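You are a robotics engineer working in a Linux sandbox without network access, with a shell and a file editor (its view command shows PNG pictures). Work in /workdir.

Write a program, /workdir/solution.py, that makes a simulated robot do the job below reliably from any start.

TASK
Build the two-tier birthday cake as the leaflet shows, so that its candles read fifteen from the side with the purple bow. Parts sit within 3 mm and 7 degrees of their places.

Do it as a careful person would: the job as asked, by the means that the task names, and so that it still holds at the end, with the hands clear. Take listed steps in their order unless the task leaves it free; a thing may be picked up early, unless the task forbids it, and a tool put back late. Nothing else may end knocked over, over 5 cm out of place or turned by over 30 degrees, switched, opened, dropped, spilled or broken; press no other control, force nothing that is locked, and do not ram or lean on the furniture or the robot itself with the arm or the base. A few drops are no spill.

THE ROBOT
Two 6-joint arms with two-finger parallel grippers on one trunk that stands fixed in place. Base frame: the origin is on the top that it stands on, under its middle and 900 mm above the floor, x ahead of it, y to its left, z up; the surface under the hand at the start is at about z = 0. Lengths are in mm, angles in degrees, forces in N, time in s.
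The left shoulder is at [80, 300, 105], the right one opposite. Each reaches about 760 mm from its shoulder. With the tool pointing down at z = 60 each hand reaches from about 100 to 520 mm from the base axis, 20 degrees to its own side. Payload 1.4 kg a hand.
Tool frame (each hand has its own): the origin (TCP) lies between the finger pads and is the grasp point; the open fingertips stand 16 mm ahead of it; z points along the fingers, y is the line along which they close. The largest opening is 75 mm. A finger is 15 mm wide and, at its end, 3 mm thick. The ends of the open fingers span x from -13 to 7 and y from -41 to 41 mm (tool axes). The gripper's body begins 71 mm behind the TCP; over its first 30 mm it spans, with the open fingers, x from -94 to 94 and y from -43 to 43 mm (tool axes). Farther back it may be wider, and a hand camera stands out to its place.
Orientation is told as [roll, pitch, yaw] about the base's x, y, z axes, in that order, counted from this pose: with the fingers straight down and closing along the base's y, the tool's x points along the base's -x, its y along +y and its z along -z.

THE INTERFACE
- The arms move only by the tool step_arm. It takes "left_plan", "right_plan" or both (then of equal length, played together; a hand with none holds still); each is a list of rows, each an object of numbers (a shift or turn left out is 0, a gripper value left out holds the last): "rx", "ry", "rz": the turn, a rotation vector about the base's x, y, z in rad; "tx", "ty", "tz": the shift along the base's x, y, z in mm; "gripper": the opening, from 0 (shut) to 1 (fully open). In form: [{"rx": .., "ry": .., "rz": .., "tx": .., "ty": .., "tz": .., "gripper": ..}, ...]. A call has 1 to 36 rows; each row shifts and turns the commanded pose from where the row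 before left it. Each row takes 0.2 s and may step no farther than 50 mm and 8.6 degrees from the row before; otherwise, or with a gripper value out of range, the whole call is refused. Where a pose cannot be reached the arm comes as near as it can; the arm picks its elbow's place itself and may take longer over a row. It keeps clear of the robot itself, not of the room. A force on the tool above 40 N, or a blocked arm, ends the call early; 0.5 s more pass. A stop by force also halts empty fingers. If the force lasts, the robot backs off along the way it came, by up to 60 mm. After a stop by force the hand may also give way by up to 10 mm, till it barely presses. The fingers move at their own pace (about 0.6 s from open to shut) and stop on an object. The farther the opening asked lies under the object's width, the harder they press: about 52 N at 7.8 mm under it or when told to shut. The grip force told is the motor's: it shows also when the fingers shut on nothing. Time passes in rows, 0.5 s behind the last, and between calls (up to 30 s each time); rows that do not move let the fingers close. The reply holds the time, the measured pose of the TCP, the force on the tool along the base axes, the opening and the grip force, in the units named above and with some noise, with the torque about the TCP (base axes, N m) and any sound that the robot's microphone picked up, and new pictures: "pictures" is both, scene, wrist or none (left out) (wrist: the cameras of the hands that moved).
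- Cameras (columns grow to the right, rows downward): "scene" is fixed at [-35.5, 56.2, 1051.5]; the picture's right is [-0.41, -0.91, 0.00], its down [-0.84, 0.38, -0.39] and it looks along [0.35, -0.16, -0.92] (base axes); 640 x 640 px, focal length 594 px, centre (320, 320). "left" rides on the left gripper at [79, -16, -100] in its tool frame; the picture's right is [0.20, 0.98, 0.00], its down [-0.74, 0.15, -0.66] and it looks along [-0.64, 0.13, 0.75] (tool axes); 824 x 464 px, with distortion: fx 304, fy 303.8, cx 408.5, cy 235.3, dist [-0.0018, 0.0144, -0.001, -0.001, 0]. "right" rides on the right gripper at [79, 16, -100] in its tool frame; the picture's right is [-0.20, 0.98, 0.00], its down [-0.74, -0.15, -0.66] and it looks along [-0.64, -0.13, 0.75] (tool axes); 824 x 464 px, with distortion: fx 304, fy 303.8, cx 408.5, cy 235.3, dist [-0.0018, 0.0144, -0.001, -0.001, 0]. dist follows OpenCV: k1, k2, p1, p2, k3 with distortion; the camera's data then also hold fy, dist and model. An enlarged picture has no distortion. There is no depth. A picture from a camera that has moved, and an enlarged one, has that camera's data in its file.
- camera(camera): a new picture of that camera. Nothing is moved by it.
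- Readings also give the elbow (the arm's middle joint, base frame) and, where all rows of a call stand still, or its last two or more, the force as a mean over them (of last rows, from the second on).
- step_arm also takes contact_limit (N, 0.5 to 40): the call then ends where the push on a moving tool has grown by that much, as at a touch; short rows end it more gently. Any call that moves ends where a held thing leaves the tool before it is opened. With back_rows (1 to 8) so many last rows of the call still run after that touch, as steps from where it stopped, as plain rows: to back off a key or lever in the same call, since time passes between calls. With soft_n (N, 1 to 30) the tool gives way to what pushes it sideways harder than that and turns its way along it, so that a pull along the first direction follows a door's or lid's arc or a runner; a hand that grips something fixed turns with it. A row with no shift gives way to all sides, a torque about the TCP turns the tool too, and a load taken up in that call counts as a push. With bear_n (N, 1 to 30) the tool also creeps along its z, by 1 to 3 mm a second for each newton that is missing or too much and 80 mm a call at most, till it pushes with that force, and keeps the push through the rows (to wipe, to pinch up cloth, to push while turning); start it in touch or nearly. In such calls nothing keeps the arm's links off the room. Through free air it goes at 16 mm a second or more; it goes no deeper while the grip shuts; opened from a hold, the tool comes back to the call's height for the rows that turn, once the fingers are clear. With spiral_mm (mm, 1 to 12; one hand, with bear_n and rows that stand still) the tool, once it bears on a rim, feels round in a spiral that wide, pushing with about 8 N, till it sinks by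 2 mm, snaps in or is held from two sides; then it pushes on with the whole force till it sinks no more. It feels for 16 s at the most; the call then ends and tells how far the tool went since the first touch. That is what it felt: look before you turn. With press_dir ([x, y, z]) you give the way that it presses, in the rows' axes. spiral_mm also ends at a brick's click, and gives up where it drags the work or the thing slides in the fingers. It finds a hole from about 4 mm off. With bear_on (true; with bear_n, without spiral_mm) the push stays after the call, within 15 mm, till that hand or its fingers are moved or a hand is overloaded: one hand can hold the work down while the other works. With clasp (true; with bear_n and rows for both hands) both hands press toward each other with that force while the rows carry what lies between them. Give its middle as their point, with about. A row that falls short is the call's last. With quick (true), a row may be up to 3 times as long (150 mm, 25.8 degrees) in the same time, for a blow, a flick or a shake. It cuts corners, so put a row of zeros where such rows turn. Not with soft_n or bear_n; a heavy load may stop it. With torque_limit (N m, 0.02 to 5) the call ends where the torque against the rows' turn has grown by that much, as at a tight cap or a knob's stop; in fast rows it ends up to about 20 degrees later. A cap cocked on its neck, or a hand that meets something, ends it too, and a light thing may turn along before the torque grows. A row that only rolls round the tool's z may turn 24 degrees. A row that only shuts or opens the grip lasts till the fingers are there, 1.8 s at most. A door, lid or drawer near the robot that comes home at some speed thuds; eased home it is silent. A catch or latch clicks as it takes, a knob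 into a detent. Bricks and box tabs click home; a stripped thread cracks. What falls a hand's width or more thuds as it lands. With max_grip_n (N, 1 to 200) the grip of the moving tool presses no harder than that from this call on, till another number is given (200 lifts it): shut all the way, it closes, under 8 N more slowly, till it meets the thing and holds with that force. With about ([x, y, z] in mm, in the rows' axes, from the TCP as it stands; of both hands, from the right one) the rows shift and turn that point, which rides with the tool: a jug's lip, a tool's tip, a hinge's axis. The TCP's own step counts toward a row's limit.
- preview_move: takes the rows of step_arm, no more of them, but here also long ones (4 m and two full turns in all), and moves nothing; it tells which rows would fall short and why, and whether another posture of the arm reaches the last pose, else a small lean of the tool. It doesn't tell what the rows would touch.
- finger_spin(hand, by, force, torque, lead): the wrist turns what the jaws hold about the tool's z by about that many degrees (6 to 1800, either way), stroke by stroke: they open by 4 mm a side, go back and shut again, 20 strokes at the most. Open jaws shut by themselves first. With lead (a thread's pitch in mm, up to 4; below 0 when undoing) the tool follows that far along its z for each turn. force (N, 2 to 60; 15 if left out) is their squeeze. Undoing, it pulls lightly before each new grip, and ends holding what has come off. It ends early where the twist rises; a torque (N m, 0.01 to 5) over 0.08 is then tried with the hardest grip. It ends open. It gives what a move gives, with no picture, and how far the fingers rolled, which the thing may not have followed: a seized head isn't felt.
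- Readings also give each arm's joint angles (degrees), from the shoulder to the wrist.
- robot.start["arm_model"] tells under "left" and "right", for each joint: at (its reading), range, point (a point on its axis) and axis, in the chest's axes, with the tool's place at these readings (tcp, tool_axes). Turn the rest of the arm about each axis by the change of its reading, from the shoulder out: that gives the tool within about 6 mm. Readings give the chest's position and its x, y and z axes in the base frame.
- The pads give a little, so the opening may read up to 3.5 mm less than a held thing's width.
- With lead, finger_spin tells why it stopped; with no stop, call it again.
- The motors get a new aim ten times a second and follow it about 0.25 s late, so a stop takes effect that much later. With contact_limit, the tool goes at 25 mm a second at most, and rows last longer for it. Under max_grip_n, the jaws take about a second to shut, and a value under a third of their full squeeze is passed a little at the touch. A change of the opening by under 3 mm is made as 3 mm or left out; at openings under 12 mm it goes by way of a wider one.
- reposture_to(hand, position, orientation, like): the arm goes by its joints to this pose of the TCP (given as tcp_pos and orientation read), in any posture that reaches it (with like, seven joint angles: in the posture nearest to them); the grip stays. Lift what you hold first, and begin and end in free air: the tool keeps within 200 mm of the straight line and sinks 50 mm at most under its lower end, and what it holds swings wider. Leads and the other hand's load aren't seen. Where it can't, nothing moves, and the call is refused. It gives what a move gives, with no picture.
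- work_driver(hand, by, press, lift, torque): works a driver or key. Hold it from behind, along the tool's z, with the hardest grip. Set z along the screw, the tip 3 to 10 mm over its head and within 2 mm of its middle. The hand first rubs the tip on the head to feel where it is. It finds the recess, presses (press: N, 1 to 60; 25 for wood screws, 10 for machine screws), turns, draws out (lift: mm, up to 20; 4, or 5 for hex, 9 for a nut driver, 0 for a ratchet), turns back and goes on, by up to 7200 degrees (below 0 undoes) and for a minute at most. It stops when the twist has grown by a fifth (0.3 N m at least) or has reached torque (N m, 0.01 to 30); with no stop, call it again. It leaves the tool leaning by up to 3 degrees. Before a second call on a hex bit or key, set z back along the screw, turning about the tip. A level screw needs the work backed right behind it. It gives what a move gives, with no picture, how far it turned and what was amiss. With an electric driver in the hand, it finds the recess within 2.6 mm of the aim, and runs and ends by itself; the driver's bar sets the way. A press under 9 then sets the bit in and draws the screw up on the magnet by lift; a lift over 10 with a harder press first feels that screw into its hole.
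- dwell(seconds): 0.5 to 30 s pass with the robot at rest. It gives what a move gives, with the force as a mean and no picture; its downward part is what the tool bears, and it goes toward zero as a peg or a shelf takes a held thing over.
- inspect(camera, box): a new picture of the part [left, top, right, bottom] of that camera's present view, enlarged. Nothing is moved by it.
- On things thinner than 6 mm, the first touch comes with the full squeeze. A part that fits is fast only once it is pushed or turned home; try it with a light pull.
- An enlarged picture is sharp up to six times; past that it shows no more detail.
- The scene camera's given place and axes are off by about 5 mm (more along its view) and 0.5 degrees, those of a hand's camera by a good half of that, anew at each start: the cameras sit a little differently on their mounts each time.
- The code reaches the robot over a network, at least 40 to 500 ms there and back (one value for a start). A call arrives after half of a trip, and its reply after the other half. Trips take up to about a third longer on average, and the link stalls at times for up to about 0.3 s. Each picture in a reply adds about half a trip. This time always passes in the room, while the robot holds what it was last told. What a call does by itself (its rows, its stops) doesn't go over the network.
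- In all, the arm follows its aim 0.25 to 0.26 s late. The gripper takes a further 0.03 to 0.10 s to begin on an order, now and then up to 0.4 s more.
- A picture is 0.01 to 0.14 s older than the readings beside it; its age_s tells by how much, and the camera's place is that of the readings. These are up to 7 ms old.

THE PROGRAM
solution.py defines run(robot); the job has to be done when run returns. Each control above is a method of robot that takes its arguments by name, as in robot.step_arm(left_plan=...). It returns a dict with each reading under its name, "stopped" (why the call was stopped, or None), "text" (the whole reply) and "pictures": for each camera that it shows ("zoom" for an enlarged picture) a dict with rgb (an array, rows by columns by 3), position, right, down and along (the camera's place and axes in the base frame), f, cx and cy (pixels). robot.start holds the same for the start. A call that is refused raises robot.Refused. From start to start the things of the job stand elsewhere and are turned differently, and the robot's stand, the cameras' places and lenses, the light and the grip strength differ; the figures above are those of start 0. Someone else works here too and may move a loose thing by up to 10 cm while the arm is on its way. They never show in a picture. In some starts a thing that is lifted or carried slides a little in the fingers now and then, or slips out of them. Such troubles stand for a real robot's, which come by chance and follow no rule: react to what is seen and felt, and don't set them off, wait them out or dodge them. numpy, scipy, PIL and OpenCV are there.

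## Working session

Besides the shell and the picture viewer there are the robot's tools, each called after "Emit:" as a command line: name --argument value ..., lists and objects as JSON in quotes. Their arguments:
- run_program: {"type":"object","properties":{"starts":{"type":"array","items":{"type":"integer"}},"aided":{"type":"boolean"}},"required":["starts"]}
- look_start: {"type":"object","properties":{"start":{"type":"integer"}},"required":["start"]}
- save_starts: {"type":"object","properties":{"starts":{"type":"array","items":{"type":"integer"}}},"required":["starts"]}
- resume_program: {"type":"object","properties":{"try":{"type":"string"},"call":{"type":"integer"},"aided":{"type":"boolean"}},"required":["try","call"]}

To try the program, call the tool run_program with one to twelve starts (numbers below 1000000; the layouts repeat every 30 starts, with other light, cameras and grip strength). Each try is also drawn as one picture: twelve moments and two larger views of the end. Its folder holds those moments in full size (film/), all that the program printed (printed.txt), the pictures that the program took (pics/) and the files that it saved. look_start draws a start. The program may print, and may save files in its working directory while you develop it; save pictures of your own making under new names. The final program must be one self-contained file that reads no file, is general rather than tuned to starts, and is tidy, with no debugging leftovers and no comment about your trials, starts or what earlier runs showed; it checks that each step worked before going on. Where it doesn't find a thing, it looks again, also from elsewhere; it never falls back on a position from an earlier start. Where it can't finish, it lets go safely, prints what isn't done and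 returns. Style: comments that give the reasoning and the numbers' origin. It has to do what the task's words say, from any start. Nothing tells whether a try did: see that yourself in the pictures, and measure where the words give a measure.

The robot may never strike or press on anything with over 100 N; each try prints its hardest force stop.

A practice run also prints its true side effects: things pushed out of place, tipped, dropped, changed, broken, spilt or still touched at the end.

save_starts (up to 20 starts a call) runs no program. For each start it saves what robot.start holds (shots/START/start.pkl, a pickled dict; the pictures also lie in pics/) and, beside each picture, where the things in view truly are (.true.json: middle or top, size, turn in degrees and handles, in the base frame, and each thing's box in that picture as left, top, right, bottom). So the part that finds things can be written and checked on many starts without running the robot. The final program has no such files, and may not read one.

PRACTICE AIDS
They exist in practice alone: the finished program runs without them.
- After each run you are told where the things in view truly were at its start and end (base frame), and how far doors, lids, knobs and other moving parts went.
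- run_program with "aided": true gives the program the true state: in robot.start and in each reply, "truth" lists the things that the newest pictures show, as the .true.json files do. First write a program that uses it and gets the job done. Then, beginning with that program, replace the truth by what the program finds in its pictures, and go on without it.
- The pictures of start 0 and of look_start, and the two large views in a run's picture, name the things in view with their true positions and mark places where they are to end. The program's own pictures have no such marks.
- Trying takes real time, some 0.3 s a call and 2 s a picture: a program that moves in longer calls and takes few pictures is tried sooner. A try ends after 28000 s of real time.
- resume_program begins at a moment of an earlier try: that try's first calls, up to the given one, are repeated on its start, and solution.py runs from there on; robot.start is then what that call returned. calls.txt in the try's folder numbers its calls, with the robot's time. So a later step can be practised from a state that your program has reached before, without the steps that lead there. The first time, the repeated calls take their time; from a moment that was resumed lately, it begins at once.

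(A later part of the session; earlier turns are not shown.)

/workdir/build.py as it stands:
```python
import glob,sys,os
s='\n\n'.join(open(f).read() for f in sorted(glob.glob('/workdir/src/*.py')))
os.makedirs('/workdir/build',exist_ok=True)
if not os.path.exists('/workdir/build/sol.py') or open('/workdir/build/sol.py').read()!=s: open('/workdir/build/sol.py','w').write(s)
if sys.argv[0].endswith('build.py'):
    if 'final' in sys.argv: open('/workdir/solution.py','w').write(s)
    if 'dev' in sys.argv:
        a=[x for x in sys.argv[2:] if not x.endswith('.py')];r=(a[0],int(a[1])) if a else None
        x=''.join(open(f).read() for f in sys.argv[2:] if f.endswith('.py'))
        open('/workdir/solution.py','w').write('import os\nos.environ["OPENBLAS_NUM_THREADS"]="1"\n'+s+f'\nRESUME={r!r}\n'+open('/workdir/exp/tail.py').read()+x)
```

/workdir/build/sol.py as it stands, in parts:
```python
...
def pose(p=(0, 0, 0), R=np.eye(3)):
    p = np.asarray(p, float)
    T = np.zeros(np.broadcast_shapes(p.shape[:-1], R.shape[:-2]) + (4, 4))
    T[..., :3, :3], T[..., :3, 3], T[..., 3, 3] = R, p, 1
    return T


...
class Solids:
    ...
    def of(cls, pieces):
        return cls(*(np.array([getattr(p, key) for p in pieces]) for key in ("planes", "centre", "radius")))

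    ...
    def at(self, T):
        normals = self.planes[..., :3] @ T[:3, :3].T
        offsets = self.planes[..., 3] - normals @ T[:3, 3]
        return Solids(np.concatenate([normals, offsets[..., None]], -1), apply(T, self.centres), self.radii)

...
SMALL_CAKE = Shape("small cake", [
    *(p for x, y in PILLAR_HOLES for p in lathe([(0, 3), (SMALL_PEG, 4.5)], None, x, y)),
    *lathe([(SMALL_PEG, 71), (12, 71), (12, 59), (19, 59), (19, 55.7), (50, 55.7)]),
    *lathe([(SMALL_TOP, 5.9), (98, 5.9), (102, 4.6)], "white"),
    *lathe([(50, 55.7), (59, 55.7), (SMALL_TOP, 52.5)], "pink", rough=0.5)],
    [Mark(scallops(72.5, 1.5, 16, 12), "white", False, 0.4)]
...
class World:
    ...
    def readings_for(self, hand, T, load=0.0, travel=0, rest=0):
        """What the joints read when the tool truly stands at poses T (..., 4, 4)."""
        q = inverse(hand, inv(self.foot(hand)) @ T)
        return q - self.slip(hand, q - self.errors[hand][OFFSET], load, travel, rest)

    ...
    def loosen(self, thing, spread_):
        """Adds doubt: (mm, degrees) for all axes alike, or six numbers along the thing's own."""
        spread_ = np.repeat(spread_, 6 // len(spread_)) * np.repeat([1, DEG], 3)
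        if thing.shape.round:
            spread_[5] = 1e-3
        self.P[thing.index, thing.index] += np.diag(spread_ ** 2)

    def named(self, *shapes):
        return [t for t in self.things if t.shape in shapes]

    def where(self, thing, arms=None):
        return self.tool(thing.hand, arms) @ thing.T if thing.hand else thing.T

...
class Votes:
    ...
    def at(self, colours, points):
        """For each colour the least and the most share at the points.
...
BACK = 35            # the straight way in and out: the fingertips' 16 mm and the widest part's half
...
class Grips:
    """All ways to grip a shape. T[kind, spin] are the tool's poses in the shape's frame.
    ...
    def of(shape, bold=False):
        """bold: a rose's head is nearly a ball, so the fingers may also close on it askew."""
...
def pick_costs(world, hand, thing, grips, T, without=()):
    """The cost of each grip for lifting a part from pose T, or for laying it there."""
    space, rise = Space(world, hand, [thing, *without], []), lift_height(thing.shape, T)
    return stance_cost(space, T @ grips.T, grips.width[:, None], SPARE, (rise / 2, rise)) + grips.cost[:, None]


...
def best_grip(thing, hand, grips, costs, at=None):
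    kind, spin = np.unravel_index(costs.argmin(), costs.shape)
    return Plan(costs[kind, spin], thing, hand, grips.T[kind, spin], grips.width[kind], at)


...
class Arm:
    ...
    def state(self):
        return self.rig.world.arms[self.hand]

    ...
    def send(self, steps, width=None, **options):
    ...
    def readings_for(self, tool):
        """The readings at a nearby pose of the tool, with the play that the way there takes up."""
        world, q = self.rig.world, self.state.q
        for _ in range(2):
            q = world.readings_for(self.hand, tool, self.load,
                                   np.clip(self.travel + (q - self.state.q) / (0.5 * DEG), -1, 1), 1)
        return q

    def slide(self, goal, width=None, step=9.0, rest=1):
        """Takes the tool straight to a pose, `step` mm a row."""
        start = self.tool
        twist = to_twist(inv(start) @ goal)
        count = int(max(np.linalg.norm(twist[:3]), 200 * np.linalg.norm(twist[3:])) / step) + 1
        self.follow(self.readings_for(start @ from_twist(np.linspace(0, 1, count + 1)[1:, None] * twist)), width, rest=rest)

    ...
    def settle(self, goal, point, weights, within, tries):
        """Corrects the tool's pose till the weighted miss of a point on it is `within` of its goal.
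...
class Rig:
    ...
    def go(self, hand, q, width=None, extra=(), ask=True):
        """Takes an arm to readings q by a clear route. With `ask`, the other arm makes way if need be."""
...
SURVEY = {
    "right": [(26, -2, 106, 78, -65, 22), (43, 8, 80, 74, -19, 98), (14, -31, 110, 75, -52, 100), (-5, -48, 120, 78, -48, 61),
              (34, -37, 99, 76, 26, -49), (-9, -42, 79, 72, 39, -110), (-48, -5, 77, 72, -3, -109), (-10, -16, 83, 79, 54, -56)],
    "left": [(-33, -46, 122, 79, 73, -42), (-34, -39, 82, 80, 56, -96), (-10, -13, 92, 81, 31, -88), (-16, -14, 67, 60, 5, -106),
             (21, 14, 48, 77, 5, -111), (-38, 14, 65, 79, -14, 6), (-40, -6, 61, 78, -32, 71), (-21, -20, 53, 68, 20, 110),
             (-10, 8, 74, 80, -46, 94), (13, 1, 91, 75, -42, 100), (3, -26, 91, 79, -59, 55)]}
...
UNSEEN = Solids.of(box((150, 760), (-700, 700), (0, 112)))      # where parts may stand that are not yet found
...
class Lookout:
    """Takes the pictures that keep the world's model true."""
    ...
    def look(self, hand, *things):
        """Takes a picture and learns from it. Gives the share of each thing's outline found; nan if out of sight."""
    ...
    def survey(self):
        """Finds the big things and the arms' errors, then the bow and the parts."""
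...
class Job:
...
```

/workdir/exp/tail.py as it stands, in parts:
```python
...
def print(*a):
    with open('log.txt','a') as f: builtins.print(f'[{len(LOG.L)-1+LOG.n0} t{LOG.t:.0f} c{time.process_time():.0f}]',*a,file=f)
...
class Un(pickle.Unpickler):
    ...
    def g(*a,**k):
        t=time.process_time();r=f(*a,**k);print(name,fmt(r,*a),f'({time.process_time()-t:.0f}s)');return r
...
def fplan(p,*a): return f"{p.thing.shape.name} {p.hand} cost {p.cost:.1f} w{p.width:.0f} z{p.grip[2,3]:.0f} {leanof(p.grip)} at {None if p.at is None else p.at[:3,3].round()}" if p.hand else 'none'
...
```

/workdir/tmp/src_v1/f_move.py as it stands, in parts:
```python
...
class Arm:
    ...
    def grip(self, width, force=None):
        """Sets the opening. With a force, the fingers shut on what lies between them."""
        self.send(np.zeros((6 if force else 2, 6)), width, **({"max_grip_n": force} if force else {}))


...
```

```bash
cd /workdir; cat > exp/x6.py <<'EOF'

SURVEY.pop('left')
# each stage: ask, limit, extra readings
Q=[[(15.5,200,0),(10.9,200,2),(0,1,2),(None,4,1),(None,9.5,2)],
   [(14.4,200,0),(8.5,1.5,3),(None,4.5,1),(None,9.5,2)],
   [(14.4,200,0),(10.6,1.5,2),(0,1.5,2),(None,4.5,1),(None,9.5,2)],
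   [(15.5,200,0),(10.5,200,3),(8.5,1,2),(None,4,1),(None,9.5,2)]]
def _run(robot):
    s=int(os.getcwd().split('start')[-1]);rng=np.random.default_rng(s)
    Lookout.find_bow=Lookout.cover=Lookout.find_missing=lambda *a:None
    job=Job(robot);job.eyes.survey();w=job.world;rig=job.rig;sm=w.named(SMALL_CAKE)[0];g=Grips.of(SMALL_CAKE);h='right';arm=job.arms[h]
    lean=np.degrees(np.arccos(-g.T[:,0,2,2]))
    p=best_grip(sm,h,g,pick_costs(w,h,sm,g,sm.T)+np.where(np.abs(lean-30)<1,0,50)[:,None]+20*(((sm.T@g.T)[...,0,2])<0.3));print(fplan(p))
    def tool(b,y=0): return sm.T@p.grip@pose((0,y,-b))
    rig.go(h,w.readings_for(h,tool(BACK)),26,[UNSEEN.at(pose((0,0,-30)))])
    W=np.diag([1,1,.7,25,25,25])
    for k in range(N):
        if k%5==0:
            arm.slide(tool(BACK/2),26);w.loosen(sm,(2,2,.3,.2,.2,2));job.eyes.look(h,sm)
        y=rng.uniform(-.7,.7);arm.slide(tool(0,y));arm.settle(tool(0,y),np.zeros(3),W,1.5,2)
        t='';least=99
        try:
            for ask,most,n in Q[s%len(Q)]:
                t+=f" |{'' if ask is None else ask},{most}"
                for i in range(n+1):
                    try: arm.send(np.zeros((1,6)),None if i else ask,**({} if i else dict(max_grip_n=most)))
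                    finally: t+=f' {arm.state.width}/{arm.squeeze:.1f}';least=min(least,arm.state.width)
        except Setback as e: t+=' !'
        print('SHUT',t)
        with contextlib.suppress(Setback): arm.send(np.zeros((3,6)),24,max_grip_n=200)
        if least<8.2: break
    arm.slide(tool(BACK));print('end')
N=10
EOF
python3 build.py dev exp/x6.py
```

```text
(no output)
```

Emit:
run_program --starts '[120,121,123,124,125,126,127,130]'

```text
start 120: the program ran to its end; ended at 136 s after 79 calls; force stops 0; side effects: cake top tier broken; picture: runs/021_start120/film.png
truly, at the start (base frame, mm): large pink cake middle [272.0, -93.0, 40.0], turned -89.0 degrees; white cake pillar middle [551.0, 284.0, 57.0], turned -131.0 degrees; white cake pillar middle [569.0, 174.0, 47.0], turned -32.0 degrees; white cake pillar middle [561.0, 84.0, 18.0], turned -80.0 degrees; white cake pillar middle [329.0, 113.0, 57.0], turned -135.0 degrees; red rose pick middle [416.0, 313.0, 21.0], turned -92.0 degrees; red rose pick middle [426.0, 209.0, 21.0], turned 84.0 degrees; yellow rose pick middle [492.0, 58.0, 11.0], turned 77.0 degrees; yellow rose pick middle [438.0, -5.0, 11.0], turned 163.0 degrees; small pink cake middle [335.0, -387.0, 73.0], turned -91.0 degrees; purple one candle middle [191.0, -321.0, 44.0], turned -91.0 degrees; gold crown topper middle [114.0, -428.0, 14.0], turned -47.0 degrees; water bottle cap middle [382.0, 362.0, 7.0], turned -90.0 degrees; dark trimmings board middle [418.0, 205.0, 22.0], turned -90.0 degrees; leaflet middle [548.0, -170.0, 133.0], turned -90.0 degrees; dark tier board middle [290.0, -407.0, 15.0], turned -91.0 degrees
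truly, at the end (base frame, mm): large pink cake middle [272.0, -93.0, 40.0], turned -89.0 degrees; white cake pillar middle [551.0, 284.0, 57.0], turned -131.0 degrees; white cake pillar middle [569.0, 174.0, 47.0], turned -32.0 degrees; white cake pillar middle [561.0, 84.0, 18.0], turned -80.0 degrees; white cake pillar middle [329.0, 113.0, 57.0], turned -135.0 degrees; red rose pick middle [416.0, 313.0, 21.0], turned -92.0 degrees; red rose pick middle [426.0, 209.0, 21.0], turned 84.0 degrees; yellow rose pick middle [492.0, 58.0, 11.0], turned 77.0 degrees; yellow rose pick middle [438.0, -5.0, 11.0], turned 163.0 degrees; small pink cake middle [335.0, -387.0, 73.0], turned -92.0 degrees; purple one candle middle [191.0, -321.0, 44.0], turned -91.0 degrees; purple five candle middle [190.0, -396.0, 44.0], turned -91.0 degrees; dark tier board middle [290.0, -407.0, 15.0], turned -91.0 degrees; leaflet middle [548.0, -170.0, 133.0], turned -90.0 degrees; purple mug middle [621.0, -581.0, 46.0], turned -1.0 degrees; water bottle cap middle [382.0, 362.0, 7.0], turned -90.0 degrees
[79 t136 c4] end | setbacks 1

start 121: the program ran to its end; ended at 182 s after 137 calls; force stops 0; side effects: cake top tier broken; picture: runs/021_start121/film.png
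truly, at the start (base frame, mm): large pink cake middle [291.0, 61.0, 40.0], turned -93.0 degrees; white cake pillar middle [602.0, 355.0, 12.0], turned -116.0 degrees; white cake pillar middle [285.0, 214.0, 47.0], turned -101.0 degrees; white cake pillar middle [427.0, 289.0, 57.0], turned 25.0 degrees; red rose pick middle [667.0, 291.0, 11.0], turned -38.0 degrees; red rose pick middle [520.0, 175.0, 14.0], turned 21.0 degrees; yellow rose pick middle [438.0, 268.0, 32.0], turned 166.0 degrees; yellow rose pick middle [364.0, 479.0, 36.0], turned 100.0 degrees; small pink cake middle [316.0, -252.0, 73.0], turned -86.0 degrees; purple one candle middle [167.0, -199.0, 44.0], turned -86.0 degrees; purple five candle middle [172.0, -273.0, 44.0], turned -86.0 degrees; gold crown topper middle [239.0, -127.0, 19.0], turned -6.0 degrees; dark trimmings board middle [418.0, 355.0, 22.0], turned -90.0 degrees; dark tier board middle [273.0, -276.0, 15.0], turned -86.0 degrees; purple mug middle [612.0, -367.0, 46.0], turned -25.0 degrees; water bottle cap middle [382.0, 512.0, 7.0], turned -90.0 degrees
truly, at the end (base frame, mm): large pink cake middle [291.0, 61.0, 40.0], turned -93.0 degrees; white cake pillar middle [602.0, 355.0, 12.0], turned -116.0 degrees; white cake pillar middle [552.0, 425.0, 20.0], turned 95.0 degrees; white cake pillar middle [285.0, 214.0, 47.0], turned -101.0 degrees; white cake pillar middle [427.0, 289.0, 57.0], turned 25.0 degrees; red rose pick middle [667.0, 291.0, 11.0], turned -38.0 degrees; yellow rose pick middle [438.0, 268.0, 32.0], turned 166.0 degrees; yellow rose pick middle [364.0, 479.0, 36.0], turned 100.0 degrees; small pink cake middle [315.0, -255.0, 73.0], turned -87.0 degrees; purple five candle middle [172.0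, -273.0, 44.0], turned -86.0 degrees; dark tier board middle [273.0, -276.0, 15.0], turned -86.0 degrees; purple mug middle [612.0, -367.0, 46.0], turned -25.0 degrees; leaflet middle [558.0, -14.0, 133.0], turned -90.0 degrees; dark trimmings board middle [418.0, 355.0, 22.0], turned -90.0 degrees; zested lime middle [730.0, -160.0, 27.0], turned -159.0 degrees
[137 t182 c5] end | setbacks 3

start 123: the program ran to its end; ended at 160 s after 116 calls; force stops 0; side effects: cake top tier broken; picture: runs/021_start123/film.png
truly, at the start (base frame, mm): large pink cake middle [203.0, -19.0, 40.0], turned 0.0 degrees; white cake pillar middle [203.0, 194.0, 12.0], turned 92.0 degrees; white cake pillar middle [510.0, 334.0, 57.0], turned -137.0 degrees; white cake pillar middle [521.0, 230.0, 57.0], turned 122.0 degrees; white cake pillar middle [319.0, 224.0, 57.0], turned -110.0 degrees; red rose pick middle [427.0, 241.0, 32.0], turned 178.0 degrees; yellow rose pick middle [558.0, 143.0, 17.0], turned -28.0 degrees; yellow rose pick middle [406.0, 334.0, 21.0], turned 126.0 degrees; small pink cake middle [333.0, -321.0, 73.0], turned -89.0 degrees; purple one candle middle [186.0, -259.0, 44.0], turned -89.0 degrees; purple five candle middle [188.0, -334.0, 44.0], turned -89.0 degrees; gold crown topper middle [153.0, -467.0, 45.0], turned 124.0 degrees; dark trimmings board middle [418.0, 255.0, 22.0], turned -90.0 degrees; water bottle cap middle [382.0, 412.0, 7.0], turned -90.0 degrees; dark tier board middle [288.0, -342.0, 15.0], turned -89.0 degrees; leaflet middle [554.0, -113.0, 133.0], turned -91.0 degrees
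truly, at the end (base frame, mm): large pink cake middle [203.0, -19.0, 40.0], turned 0.0 degrees; white cake pillar middle [203.0, 194.0, 12.0], turned 92.0 degrees; white cake pillar middle [510.0, 334.0, 57.0], turned -137.0 degrees; white cake pillar middle [521.0, 230.0, 57.0], turned 122.0 degrees; white cake pillar middle [319.0, 224.0, 57.0], turned -110.0 degrees; red rose pick middle [175.0, 356.0, 11.0], turned -67.0 degrees; red rose pick middle [427.0, 241.0, 32.0], turned 178.0 degrees; yellow rose pick middle [558.0, 143.0, 17.0], turned -28.0 degrees; yellow rose pick middle [406.0, 334.0, 21.0], turned 126.0 degrees; small pink cake middle [333.0, -321.0, 73.0], turned -90.0 degrees; purple one candle middle [186.0, -260.0, 44.0], turned -89.0 degrees; purple five candle middle [188.0, -335.0, 44.0], turned -89.0 degrees; gold crown topper middle [153.0, -467.0, 45.0], turned 124.0 degrees; dark tier board middle [288.0, -342.0, 15.0], turned -89.0 degrees; leaflet middle [554.0, -113.0, 133.0], turned -91.0 degrees; water bottle cap middle [382.0, 412.0, 7.0], turned -90.0 degrees
[116 t160 c5] end | setbacks 10

start 124: the program ran to its end; ended at 92 s after 49 calls; force stops 0; side effects: cake top tier broken; picture: runs/021_start124/film.png
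truly, at the start (base frame, mm): large pink cake middle [275.0, -122.0, 40.0], turned -94.0 degrees; white cake pillar middle [549.0, 18.0, 47.0], turned -17.0 degrees; white cake pillar middle [567.0, 273.0, 47.0], turned -157.0 degrees; white cake pillar middle [301.0, 135.0, 57.0], turned -146.0 degrees; white cake pillar middle [519.0, 143.0, 57.0], turned 17.0 degrees; red rose pick middle [390.0, 45.0, 34.0], turned -98.0 degrees; red rose pick middle [418.0, 231.0, 21.0], turned 125.0 degrees; yellow rose pick middle [235.0, 77.0, 15.0], turned -30.0 degrees; yellow rose pick middle [564.0, 130.0, 17.0], turned 87.0 degrees; small pink cake middle [311.0, -436.0, 73.0], turned -92.0 degrees; purple five candle middle [166.0, -441.0, 44.0], turned -92.0 degrees; gold crown topper middle [233.0, -549.0, 45.0], turned -25.0 degrees; water bottle cap middle [382.0, 312.0, 7.0], turned -90.0 degrees; leaflet middle [530.0, -239.0, 133.0], turned -89.0 degrees; dark trimmings board middle [418.0, 155.0, 22.0], turned -90.0 degrees; dark tier board middle [266.0, -454.0, 15.0], turned -92.0 degrees
truly, at the end (base frame, mm): large pink cake middle [275.0, -122.0, 40.0], turned -94.0 degrees; white cake pillar middle [549.0, 18.0, 47.0], turned -17.0 degrees; white cake pillar middle [567.0, 273.0, 47.0], turned -157.0 degrees; white cake pillar middle [301.0, 135.0, 57.0], turned -146.0 degrees; white cake pillar middle [519.0, 143.0, 57.0], turned 17.0 degrees; red rose pick middle [390.0, 45.0, 34.0], turned -98.0 degrees; red rose pick middle [418.0, 231.0, 21.0], turned 125.0 degrees; yellow rose pick middle [235.0, 77.0, 15.0], turned -30.0 degrees; yellow rose pick middle [564.0, 130.0, 17.0], turned 87.0 degrees; small pink cake middle [312.0, -436.0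, 73.0], turned -92.0 degrees; purple one candle middle [169.0, -366.0, 44.0], turned -92.0 degrees; purple five candle middle [166.0, -441.0, 44.0], turned -92.0 degrees; gold crown topper middle [233.0, -549.0, 45.0], turned -25.0 degrees; dark tier board middle [266.0, -454.0, 15.0], turned -92.0 degrees; leaflet middle [530.0, -239.0, 133.0], turned -89.0 degrees; purple mug middle [619.0, -585.0, 46.0], turned -7.0 degrees
[49 t92 c5] end | setbacks 1

start 125: the program ran to its end; ended at 181 s after 137 calls; force stops 0; side effects: cake top tier broken; picture: runs/021_start125/film.png
truly, at the start (base frame, mm): large pink cake middle [293.0, -148.0, 40.0], turned -171.0 degrees; white cake pillar middle [536.0, 62.0, 57.0], turned 28.0 degrees; white cake pillar middle [521.0, 260.0, 57.0], turned 57.0 degrees; white cake pillar middle [558.0, 155.0, 20.0], turned -75.0 degrees; white cake pillar middle [409.0, 189.0, 33.0], turned -93.0 degrees; red rose pick middle [315.0, 292.0, 17.0], turned -162.0 degrees; red rose pick middle [431.0, -8.0, 22.0], turned 18.0 degrees; yellow rose pick middle [262.0, 41.0, 22.0], turned 24.0 degrees; yellow rose pick middle [199.0, 197.0, 15.0], turned -11.0 degrees; small pink cake middle [325.0, -463.0, 73.0], turned -95.0 degrees; purple five candle middle [180.0, -460.0, 44.0], turned -95.0 degrees; gold crown topper middle [303.0, -581.0, 45.0], turned 60.0 degrees; water bottle cap middle [382.0, 312.0, 7.0], turned -90.0 degrees; leaflet middle [547.0, -210.0, 133.0], turned -89.0 degrees; dark trimmings board middle [418.0, 155.0, 22.0], turned -90.0 degrees; dark tier board middle [279.0, -479.0, 15.0], turned -95.0 degrees
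truly, at the end (base frame, mm): large pink cake middle [293.0, -148.0, 40.0], turned -171.0 degrees; white cake pillar middle [536.0, 62.0, 57.0], turned 28.0 degrees; white cake pillar middle [521.0, 260.0, 57.0], turned 57.0 degrees; white cake pillar middle [558.0, 155.0, 20.0], turned -75.0 degrees; white cake pillar middle [409.0, 189.0, 33.0], turned -93.0 degrees; red rose pick middle [315.0, 292.0, 17.0], turned -162.0 degrees; red rose pick middle [431.0, -8.0, 22.0], turned 18.0 degrees; yellow rose pick middle [262.0, 41.0, 22.0], turned 24.0 degrees; yellow rose pick middle [199.0, 197.0, 15.0], turned -11.0 degrees; small pink cake middle [327.0, -464.0, 73.0], turned -97.0 degrees; purple one candle middle [186.0, -386.0, 44.0], turned -95.0 degrees; purple five candle middle [180.0, -461.0, 44.0], turned -95.0 degrees; gold crown topper middle [303.0, -581.0, 45.0], turned 60.0 degrees; dark tier board middle [279.0, -479.0, 15.0], turned -95.0 degrees; leaflet middle [547.0, -210.0, 133.0], turned -89.0 degrees; purple mug middle [597.0, -619.0, 46.0], turned 2.0 degrees
[137 t181 c5] end | setbacks 3

start 126: the program ran to its end; ended at 137 s after 84 calls; force stops 0; side effects: cake top tier broken; picture: runs/021_start126/film.png
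truly, at the start (base frame, mm): large pink cake middle [276.0, -161.0, 40.0], turned -97.0 degrees; white cake pillar middle [394.0, 110.0, 57.0], turned -23.0 degrees; white cake pillar middle [441.0, 200.0, 57.0], turned 151.0 degrees; white cake pillar middle [396.0, 167.0, 57.0], turned -106.0 degrees; white cake pillar middle [296.0, 162.0, 57.0], turned -159.0 degrees; red rose pick middle [614.0, 60.0, 11.0], turned -56.0 degrees; red rose pick middle [336.0, -36.0, 11.0], turned -20.0 degrees; yellow rose pick middle [547.0, 269.0, 21.0], turned 164.0 degrees; yellow rose pick middle [307.0, 24.0, 17.0], turned -38.0 degrees; small pink cake middle [338.0, -425.0, 73.0], turned -90.0 degrees; purple five candle middle [193.0, -435.0, 44.0], turned -90.0 degrees; gold crown topper middle [181.0, -572.0, 45.0], turned 11.0 degrees; water bottle cap middle [382.0, 312.0, 7.0], turned -90.0 degrees; leaflet middle [548.0, -220.0, 133.0], turned -90.0 degrees; dark trimmings board middle [418.0, 155.0, 22.0], turned -90.0 degrees; dark tier board middle [293.0, -445.0, 15.0], turned -90.0 degrees
truly, at the end (base frame, mm): large pink cake middle [276.0, -161.0, 40.0], turned -97.0 degrees; white cake pillar middle [394.0, 110.0, 57.0], turned -23.0 degrees; white cake pillar middle [441.0, 200.0, 57.0], turned 151.0 degrees; white cake pillar middle [396.0, 167.0, 57.0], turned -106.0 degrees; white cake pillar middle [296.0, 162.0, 57.0], turned -159.0 degrees; red rose pick middle [614.0, 60.0, 11.0], turned -56.0 degrees; red rose pick middle [336.0, -36.0, 11.0], turned -20.0 degrees; yellow rose pick middle [547.0, 269.0, 21.0], turned 164.0 degrees; yellow rose pick middle [307.0, 24.0, 17.0], turned -38.0 degrees; small pink cake middle [339.0, -425.0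, 73.0], turned -92.0 degrees; purple one candle middle [193.0, -361.0, 44.0], turned -90.0 degrees; purple five candle middle [193.0, -436.0, 44.0], turned -90.0 degrees; gold crown topper middle [181.0, -572.0, 45.0], turned 11.0 degrees; dark tier board middle [293.0, -445.0, 15.0], turned -90.0 degrees; leaflet middle [548.0, -220.0, 133.0], turned -90.0 degrees; purple mug middle [634.0, -590.0, 46.0], turned 1.0 degrees
[84 t137 c5] end | setbacks 2

start 127: the program ran to its end; ended at 131 s after 81 calls; force stops 0; side effects: cake top tier broken; picture: runs/021_start127/film.png
truly, at the start (base frame, mm): large pink cake middle [274.0, -170.0, 40.0], turned 88.0 degrees; white cake pillar middle [425.0, 123.0, 57.0], turned 72.0 degrees; white cake pillar middle [552.0, 114.0, 57.0], turned -10.0 degrees; white cake pillar middle [267.0, 186.0, 47.0], turned -145.0 degrees; white cake pillar middle [546.0, 27.0, 57.0], turned -54.0 degrees; red rose pick middle [437.0, 182.0, 34.0], turned -163.0 degrees; yellow rose pick middle [420.0, 4.0, 22.0], turned 13.0 degrees; small pink cake middle [312.0, -430.0, 73.0], turned -88.0 degrees; purple one candle middle [165.0, -370.0, 44.0], turned -88.0 degrees; purple five candle middle [167.0, -445.0, 44.0], turned -88.0 degrees; gold crown topper middle [231.0, -571.0, 45.0], turned -40.0 degrees; water bottle cap middle [382.0, 312.0, 7.0], turned -90.0 degrees; leaflet middle [526.0, -237.0, 133.0], turned -90.0 degrees; dark trimmings board middle [418.0, 155.0, 22.0], turned -90.0 degrees; dark tier board middle [267.0, -451.0, 15.0], turned -88.0 degrees; water bottle middle [678.0, 204.0, 106.0], turned -98.0 degrees
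truly, at the end (base frame, mm): large pink cake middle [274.0, -170.0, 40.0], turned 88.0 degrees; white cake pillar middle [425.0, 123.0, 57.0], turned 72.0 degrees; white cake pillar middle [552.0, 114.0, 57.0], turned -10.0 degrees; white cake pillar middle [267.0, 186.0, 47.0], turned -145.0 degrees; white cake pillar middle [546.0, 27.0, 57.0], turned -54.0 degrees; red rose pick middle [615.0, 109.0, 15.0], turned -141.0 degrees; red rose pick middle [437.0, 182.0, 34.0], turned -163.0 degrees; small pink cake middle [312.0, -429.0, 73.0], turned -90.0 degrees; purple one candle middle [165.0, -370.0, 44.0], turned -88.0 degrees; purple five candle middle [167.0, -445.0, 44.0], turned -88.0 degrees; gold crown topper middle [231.0, -571.0, 45.0], turned -40.0 degrees; dark tier board middle [267.0, -451.0, 15.0], turned -88.0 degrees; leaflet middle [526.0, -237.0, 133.0], turned -90.0 degrees; purple mug middle [644.0, -641.0, 46.0], turned 5.0 degrees
[81 t131 c5] end | setbacks 4

start 130: the program ran to its end; ended at 98 s after 54 calls; force stops 0; side effects: cake top tier broken; picture: runs/021_start130/film.png
truly, at the start (base frame, mm): large pink cake middle [283.0, -143.0, 40.0], turned -91.0 degrees; white cake pillar middle [322.0, 282.0, 57.0], turned -163.0 degrees; white cake pillar middle [426.0, 272.0, 21.0], turned 6.0 degrees; white cake pillar middle [284.0, 265.0, 20.0], turned -46.0 degrees; white cake pillar middle [388.0, 78.0, 57.0], turned -44.0 degrees; red rose pick middle [571.0, 302.0, 11.0], turned 61.0 degrees; red rose pick middle [317.0, 210.0, 34.0], turned 175.0 degrees; yellow rose pick middle [439.0, 315.0, 15.0], turned -160.0 degrees; small pink cake middle [335.0, -439.0, 73.0], turned -90.0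 degrees; purple one candle middle [190.0, -373.0, 44.0], turned -90.0 degrees; purple five candle middle [190.0, -448.0, 44.0], turned -90.0 degrees; gold crown topper middle [163.0, -526.0, 45.0], turned -157.0 degrees; water bottle cap middle [381.0, 315.0, 7.0], turned -87.0 degrees; leaflet middle [548.0, -220.0, 133.0], turned -90.0 degrees; dark trimmings board middle [418.0, 155.0, 22.0], turned -90.0 degrees; dark tier board middle [290.0, -458.0, 15.0], turned -90.0 degrees
truly, at the end (base frame, mm): large pink cake middle [283.0, -143.0, 40.0], turned -91.0 degrees; white cake pillar middle [322.0, 282.0, 57.0], turned -163.0 degrees; white cake pillar middle [426.0, 272.0, 21.0], turned 6.0 degrees; white cake pillar middle [284.0, 265.0, 20.0], turned -46.0 degrees; white cake pillar middle [388.0, 78.0, 57.0], turned -44.0 degrees; red rose pick middle [571.0, 302.0, 11.0], turned 61.0 degrees; red rose pick middle [317.0, 210.0, 34.0], turned 175.0 degrees; yellow rose pick middle [439.0, 315.0, 15.0], turned -160.0 degrees; yellow rose pick middle [661.0, 126.0, 22.0], turned -72.0 degrees; small pink cake middle [333.0, -439.0, 73.0], turned -91.0 degrees; purple one candle middle [190.0, -373.0, 44.0], turned -90.0 degrees; purple five candle middle [190.0, -448.0, 44.0], turned -90.0 degrees; gold crown topper middle [163.0, -526.0, 45.0], turned -157.0 degrees; dark tier board middle [290.0, -458.0, 15.0], turned -90.0 degrees; leaflet middle [548.0, -220.0, 133.0], turned -90.0 degrees; purple mug middle [641.0, -575.0, 46.0], turned -36.0 degrees
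[54 t98 c5] end | setbacks 2
```

```bash
cd /workdir; for d in runs/021_start*; do echo == $d; grep SHUT $d/log.txt | cut -d' ' -f6- ; done
```

```text
== runs/021_start120
|15.5,200 16.0/0.1 |10.9,200 10.3/51.8 11.1/0.1 !
|15.5,200 15.1/0.1 |10.9,200 11.1/0.0 11.1/0.0 11.1/0.2 |0,1 8.8/3.0 8.8/2.8 8.8/2.6 |,4 9.0/2.9 9.0/3.3 |,9.5 8.5/7.3 8.2/6.4 8.2/6.8
|15.5,200 15.2/0.1 |10.9,200 11.2/0.1 11.2/0.0 11.2/0.0 |0,1 8.8/2.0 8.8/2.0 8.8/2.2 |,4 8.8/2.2 8.8/2.2 |,9.5 8.5/7.9 8.2/7.2 8.2/6.8
|15.5,200 15.1/0.1 |10.9,200 11.1/0.1 11.1/0.0 11.1/0.1 |0,1 8.7/2.5 8.7/2.7 8.8/2.8 |,4 8.8/2.7 8.8/2.5 |,9.5 8.3/8.6 8.1/6.5 8.1/6.5
== runs/021_start121
|14.4,200 13.9/0.0 |8.5,1.5 11.0/4.0 11.3/3.3 11.3/3.6 11.3/3.7 |,4.5 11.3/3.5 11.3/3.7 |,9.5 10.7/7.1 10.4/5.9 10.4/5.8
|14.4,200 14.5/0.1 |8.5,1.5 11.0/2.0 11.0/2.0 11.0/1.3 11.0/2.0 |,4.5 11.0/1.6 11.0/1.7 |,9.5 10.4/7.8 10.1/5.7 9.9/5.2
|14.4,200 13.9/0.2 |8.5,1.5 11.6/2.9 11.6/3.4 11.6/3.4 11.6/4.0 |,4.5 11.6/3.4 11.6/3.4 |,9.5 10.7/16.9 9.6/6.7 9.6/6.4
|14.4,200 14.8/0.0 |8.5,1.5 10.7/17.0 10.1/3.9 10.1/3.7 10.1/3.4 |,4.5 10.1/3.9 10.1/3.8 |,9.5 9.6/7.6 9.6/7.6 9.6/6.7
|14.4,200 14.5/0.0 |8.5,1.5 11.3/4.5 11.0/3.1 11.0/2.1 11.0/2.5 |,4.5 10.4/3.0 10.4/2.8 |,9.5 9.9/7.4 9.6/7.0 9.6/6.0
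|14.4,200 14.8/0.0 |8.5,1.5 11.3/3.7 11.6/3.8 11.3/3.4 11.6/4.0 |,4.5 11.6/4.2 11.6/4.8 |,9.5 10.4/16.8 9.0/4.7 9.3/5.3
|14.4,200 14.2/0.0 |8.5,1.5 11.0/3.7 10.7/3.0 10.7/1.7 10.4/1.5 |,4.5 8.7/18.4 9.6/0.0 !
|14.4,200 14.8/0.1 |8.5,1.5 9.6/36.7 9.6/3.0 9.6/3.4 9.6/3.7 |,4.5 9.6/2.3 9.6/2.6 |,9.5 9.3/3.6 9.3/4.1 9.3/3.4
|14.4,200 14.2/0.1 |8.5,1.5 10.4/1.2 10.4/1.1 9.3/21.7 9.6/5.5 !
|14.4,200 14.5/0.1 |8.5,1.5 9.3/22.0 9.0/6.7 !
== runs/021_start123
|15.5,200 16.0/0.1 |10.5,200 10.9/21.8 9.0/41.8 !
|15.5,200 16.0/0.1 |10.5,200 10.9/1.3 10.9/1.0 10.9/0.3 10.9/0.6 |8.5,1 10.9/0.3 10.9/0.4 10.9/0.5 |,4 9.4/21.4 12.1/0.0 !
|15.5,200 15.2/0.1 |10.5,200 10.1/0.4 10.1/0.3 10.1/0.2 10.1/0.4 |8.5,1 9.8/0.1 !
|15.5,200 15.2/0.0 |10.5,200 10.1/0.4 10.1/0.0 10.1/0.0 10.1/0.3 |8.5,1 9.0/0.0 !
|15.5,200 15.2/0.1 |10.5,200 10.1/0.0 10.1/0.2 10.1/0.0 10.1/0.1 |8.5,1 9.4/2.3 !
|15.5,200 15.2/0.1 |10.5,200 10.1/0.0 10.1/0.0 10.1/0.0 10.1/0.1 |8.5,1 8.6/24.7 9.4/1.1 !
|15.5,200 15.2/0.0 |10.5,200 10.1/0.0 10.1/0.1 10.1/0.1 10.1/0.0 |8.5,1 9.0/0.6 !
|15.5,200 16.0/0.1 |10.5,200 10.9/0.1 10.9/0.2 10.9/0.0 10.9/0.1 |8.5,1 9.0/19.0 9.4/0.1 !
|15.5,200 15.2/0.0 |10.5,200 10.1/0.9 10.1/0.1 10.1/0.1 10.1/0.1 |8.5,1 9.0/0.6 !
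|15.5,200 15.2/0.1 |10.5,200 10.1/0.4 10.1/0.9 10.1/0.1 10.1/0.3 |8.5,1 8.6/25.0 9.4/2.2 !
== runs/021_start124
|15.5,200 16.0/0.2 |10.9,200 8.9/47.6 !
|15.5,200 15.6/0.0 |10.9,200 10.4/0.1 10.4/0.0 10.4/0.0 |0,1 8.9/20.9 7.4/4.1 7.8/5.3 |,4 7.8/5.7 7.8/5.7 |,9.5 7.8/5.8 7.8/6.3 7.8/6.4
== runs/021_start125
|14.4,200 14.2/0.1 |8.5,1.5 10.4/4.1 10.4/3.4 10.4/4.3 10.4/3.6 |,4.5 10.4/4.8 10.4/4.7 |,9.5 9.7/7.2 9.7/6.7 9.7/6.1
|14.4,200 14.6/0.1 |8.5,1.5 11.6/4.8 11.2/3.3 11.2/3.3 11.2/3.7 |,4.5 11.2/4.3 11.2/3.2 |,9.5 10.4/7.0 10.3/4.8 10.3/5.3
|14.4,200 14.1/0.0 |8.5,1.5 11.8/3.1 11.6/1.9 11.4/1.9 11.6/2.5 |,4.5 11.0/3.1 11.0/2.0 |,9.5 10.3/6.5 10.1/6.0 9.9/4.8
|14.4,200 13.9/0.0 |8.5,1.5 11.0/33.8 11.0/4.1 11.0/3.7 11.0/3.2 |,4.5 11.0/3.8 11.0/4.2 |,9.5 10.4/7.9 10.1/5.4 10.1/5.1
|14.4,200 14.1/0.1 |8.5,1.5 11.6/2.8 11.2/2.1 11.2/1.3 11.2/1.4 |,4.5 10.1/20.0 9.1/4.1 |,9.5 9.1/4.6 9.3/5.3 9.3/4.3
|14.4,200 14.2/0.0 |8.5,1.5 10.1/19.5 9.3/4.5 9.5/4.3 9.5/4.8 |,4.5 9.5/5.2 9.5/4.9 |,9.5 9.5/5.5 9.5/5.3 9.5/5.3
|14.4,200 14.4/0.0 |8.5,1.5 11.0/2.9 11.0/3.2 11.0/4.0 11.0/3.2 |,4.5 11.0/3.4 11.2/3.6 |,9.5 9.1/16.5 9.1/4.5 9.1/4.5
|14.4,200 14.2/0.1 |8.5,1.5 11.0/3.7 10.8/2.8 10.6/2.0 10.6/1.8 |,4.5 9.1/22.4 9.3/2.9 !
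|14.4,200 14.4/0.2 |8.5,1.5 10.6/1.3 10.6/0.9 9.1/21.0 9.7/0.0 !
|14.4,200 14.4/0.1 |8.5,1.5 9.1/20.4 9.9/0.1 !
== runs/021_start126
|14.4,200 14.8/0.1 |10.6,1.5 11.5/4.6 11.5/4.6 11.5/3.7 |0,1.5 11.5/4.7 11.5/3.7 11.5/3.5 |,4.5 11.5/3.5 11.5/3.4 |,9.5 9.7/39.9 9.4/7.9 9.4/7.8
|14.4,200 14.4/0.1 |10.6,1.5 10.8/28.6 11.2/2.9 11.2/1.3 |0,1.5 10.8/1.9 10.8/1.6 10.8/1.3 |,4.5 9.4/17.4 9.0/5.7 |,9.5 9.0/6.0 9.0/7.0 9.0/5.8
|14.4,200 14.0/0.1 |10.6,1.5 9.0/37.9 !
|14.4,200 14.4/0.3 |10.6,1.5 10.8/2.2 10.8/1.4 10.8/0.7 !
|14.4,200 14.8/0.1 |10.6,1.5 10.8/0.9 10.8/0.9 10.8/0.3 |0,1.5 9.4/19.9 7.9/4.9 8.3/6.3 |,4.5 8.3/5.8 8.3/5.6 |,9.5 8.3/5.6 8.3/6.0 8.3/6.0
== runs/021_start127
|15.5,200 15.5/0.0 |10.5,200 11.5/6.0 11.2/4.2 11.2/4.7 11.2/4.2 |8.5,1 11.2/3.6 11.2/4.3 11.2/4.2 |,4 11.2/3.9 11.2/3.8 |,9.5 10.4/7.4 10.1/5.4 10.1/5.4
|15.5,200 15.1/0.0 |10.5,200 11.5/7.3 11.2/4.9 10.8/3.9 10.4/2.8 !
|15.5,200 15.5/0.1 |10.5,200 11.5/4.6 10.8/0.0 !
|15.5,200 15.8/0.0 |10.5,200 10.8/0.5 10.8/0.2 10.8/0.2 10.8/0.0 |8.5,1 8.6/17.9 9.4/7.4 !
|15.5,200 15.1/0.0 |10.5,200 10.4/1.2 10.4/1.1 10.4/0.9 10.4/0.7 |8.5,1 10.1/2.6 9.7/2.5 9.7/2.0 |,4 9.7/1.2 9.7/2.2 |,9.5 9.0/7.4 6.8/56.9 !
== runs/021_start130
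|14.4,200 14.6/0.0 |10.6,1.5 11.4/4.1 !
|14.4,200 14.2/0.0 |10.6,1.5 11.2/34.8 8.6/58.1 !
|14.4,200 14.2/0.1 |10.6,1.5 10.2/0.0 10.2/0.0 10.2/0.0 |0,1.5 8.6/24.4 7.5/18.2 7.0/5.5 |,4.5 7.0/5.7 7.2/6.9 |,9.5 7.2/6.5 7.2/6.2 7.2/6.4
```

```bash
cd /workdir; ls; wc -l src/*.py
```

```text
__pycache__
build
build.py
cal0.py
cal1.py
cm.py
dv.py
ed.py
exp
fitk.py
g0.py
jl.py
kin0.py
lg.py
mont.py
pics
rect.py
rp.py
runs
shots
solution.py
src
start0
surv.py
tmp
tr.py
   181 src/a_geo.py
   238 src/b_shapes.py
   437 src/c_vision.py
   320 src/d_find.py
   164 src/e_plan.py
   231 src/e_take.py
   244 src/f_move.py
   185 src/g_look.py
   318 src/h_job.py
  2318 total
```

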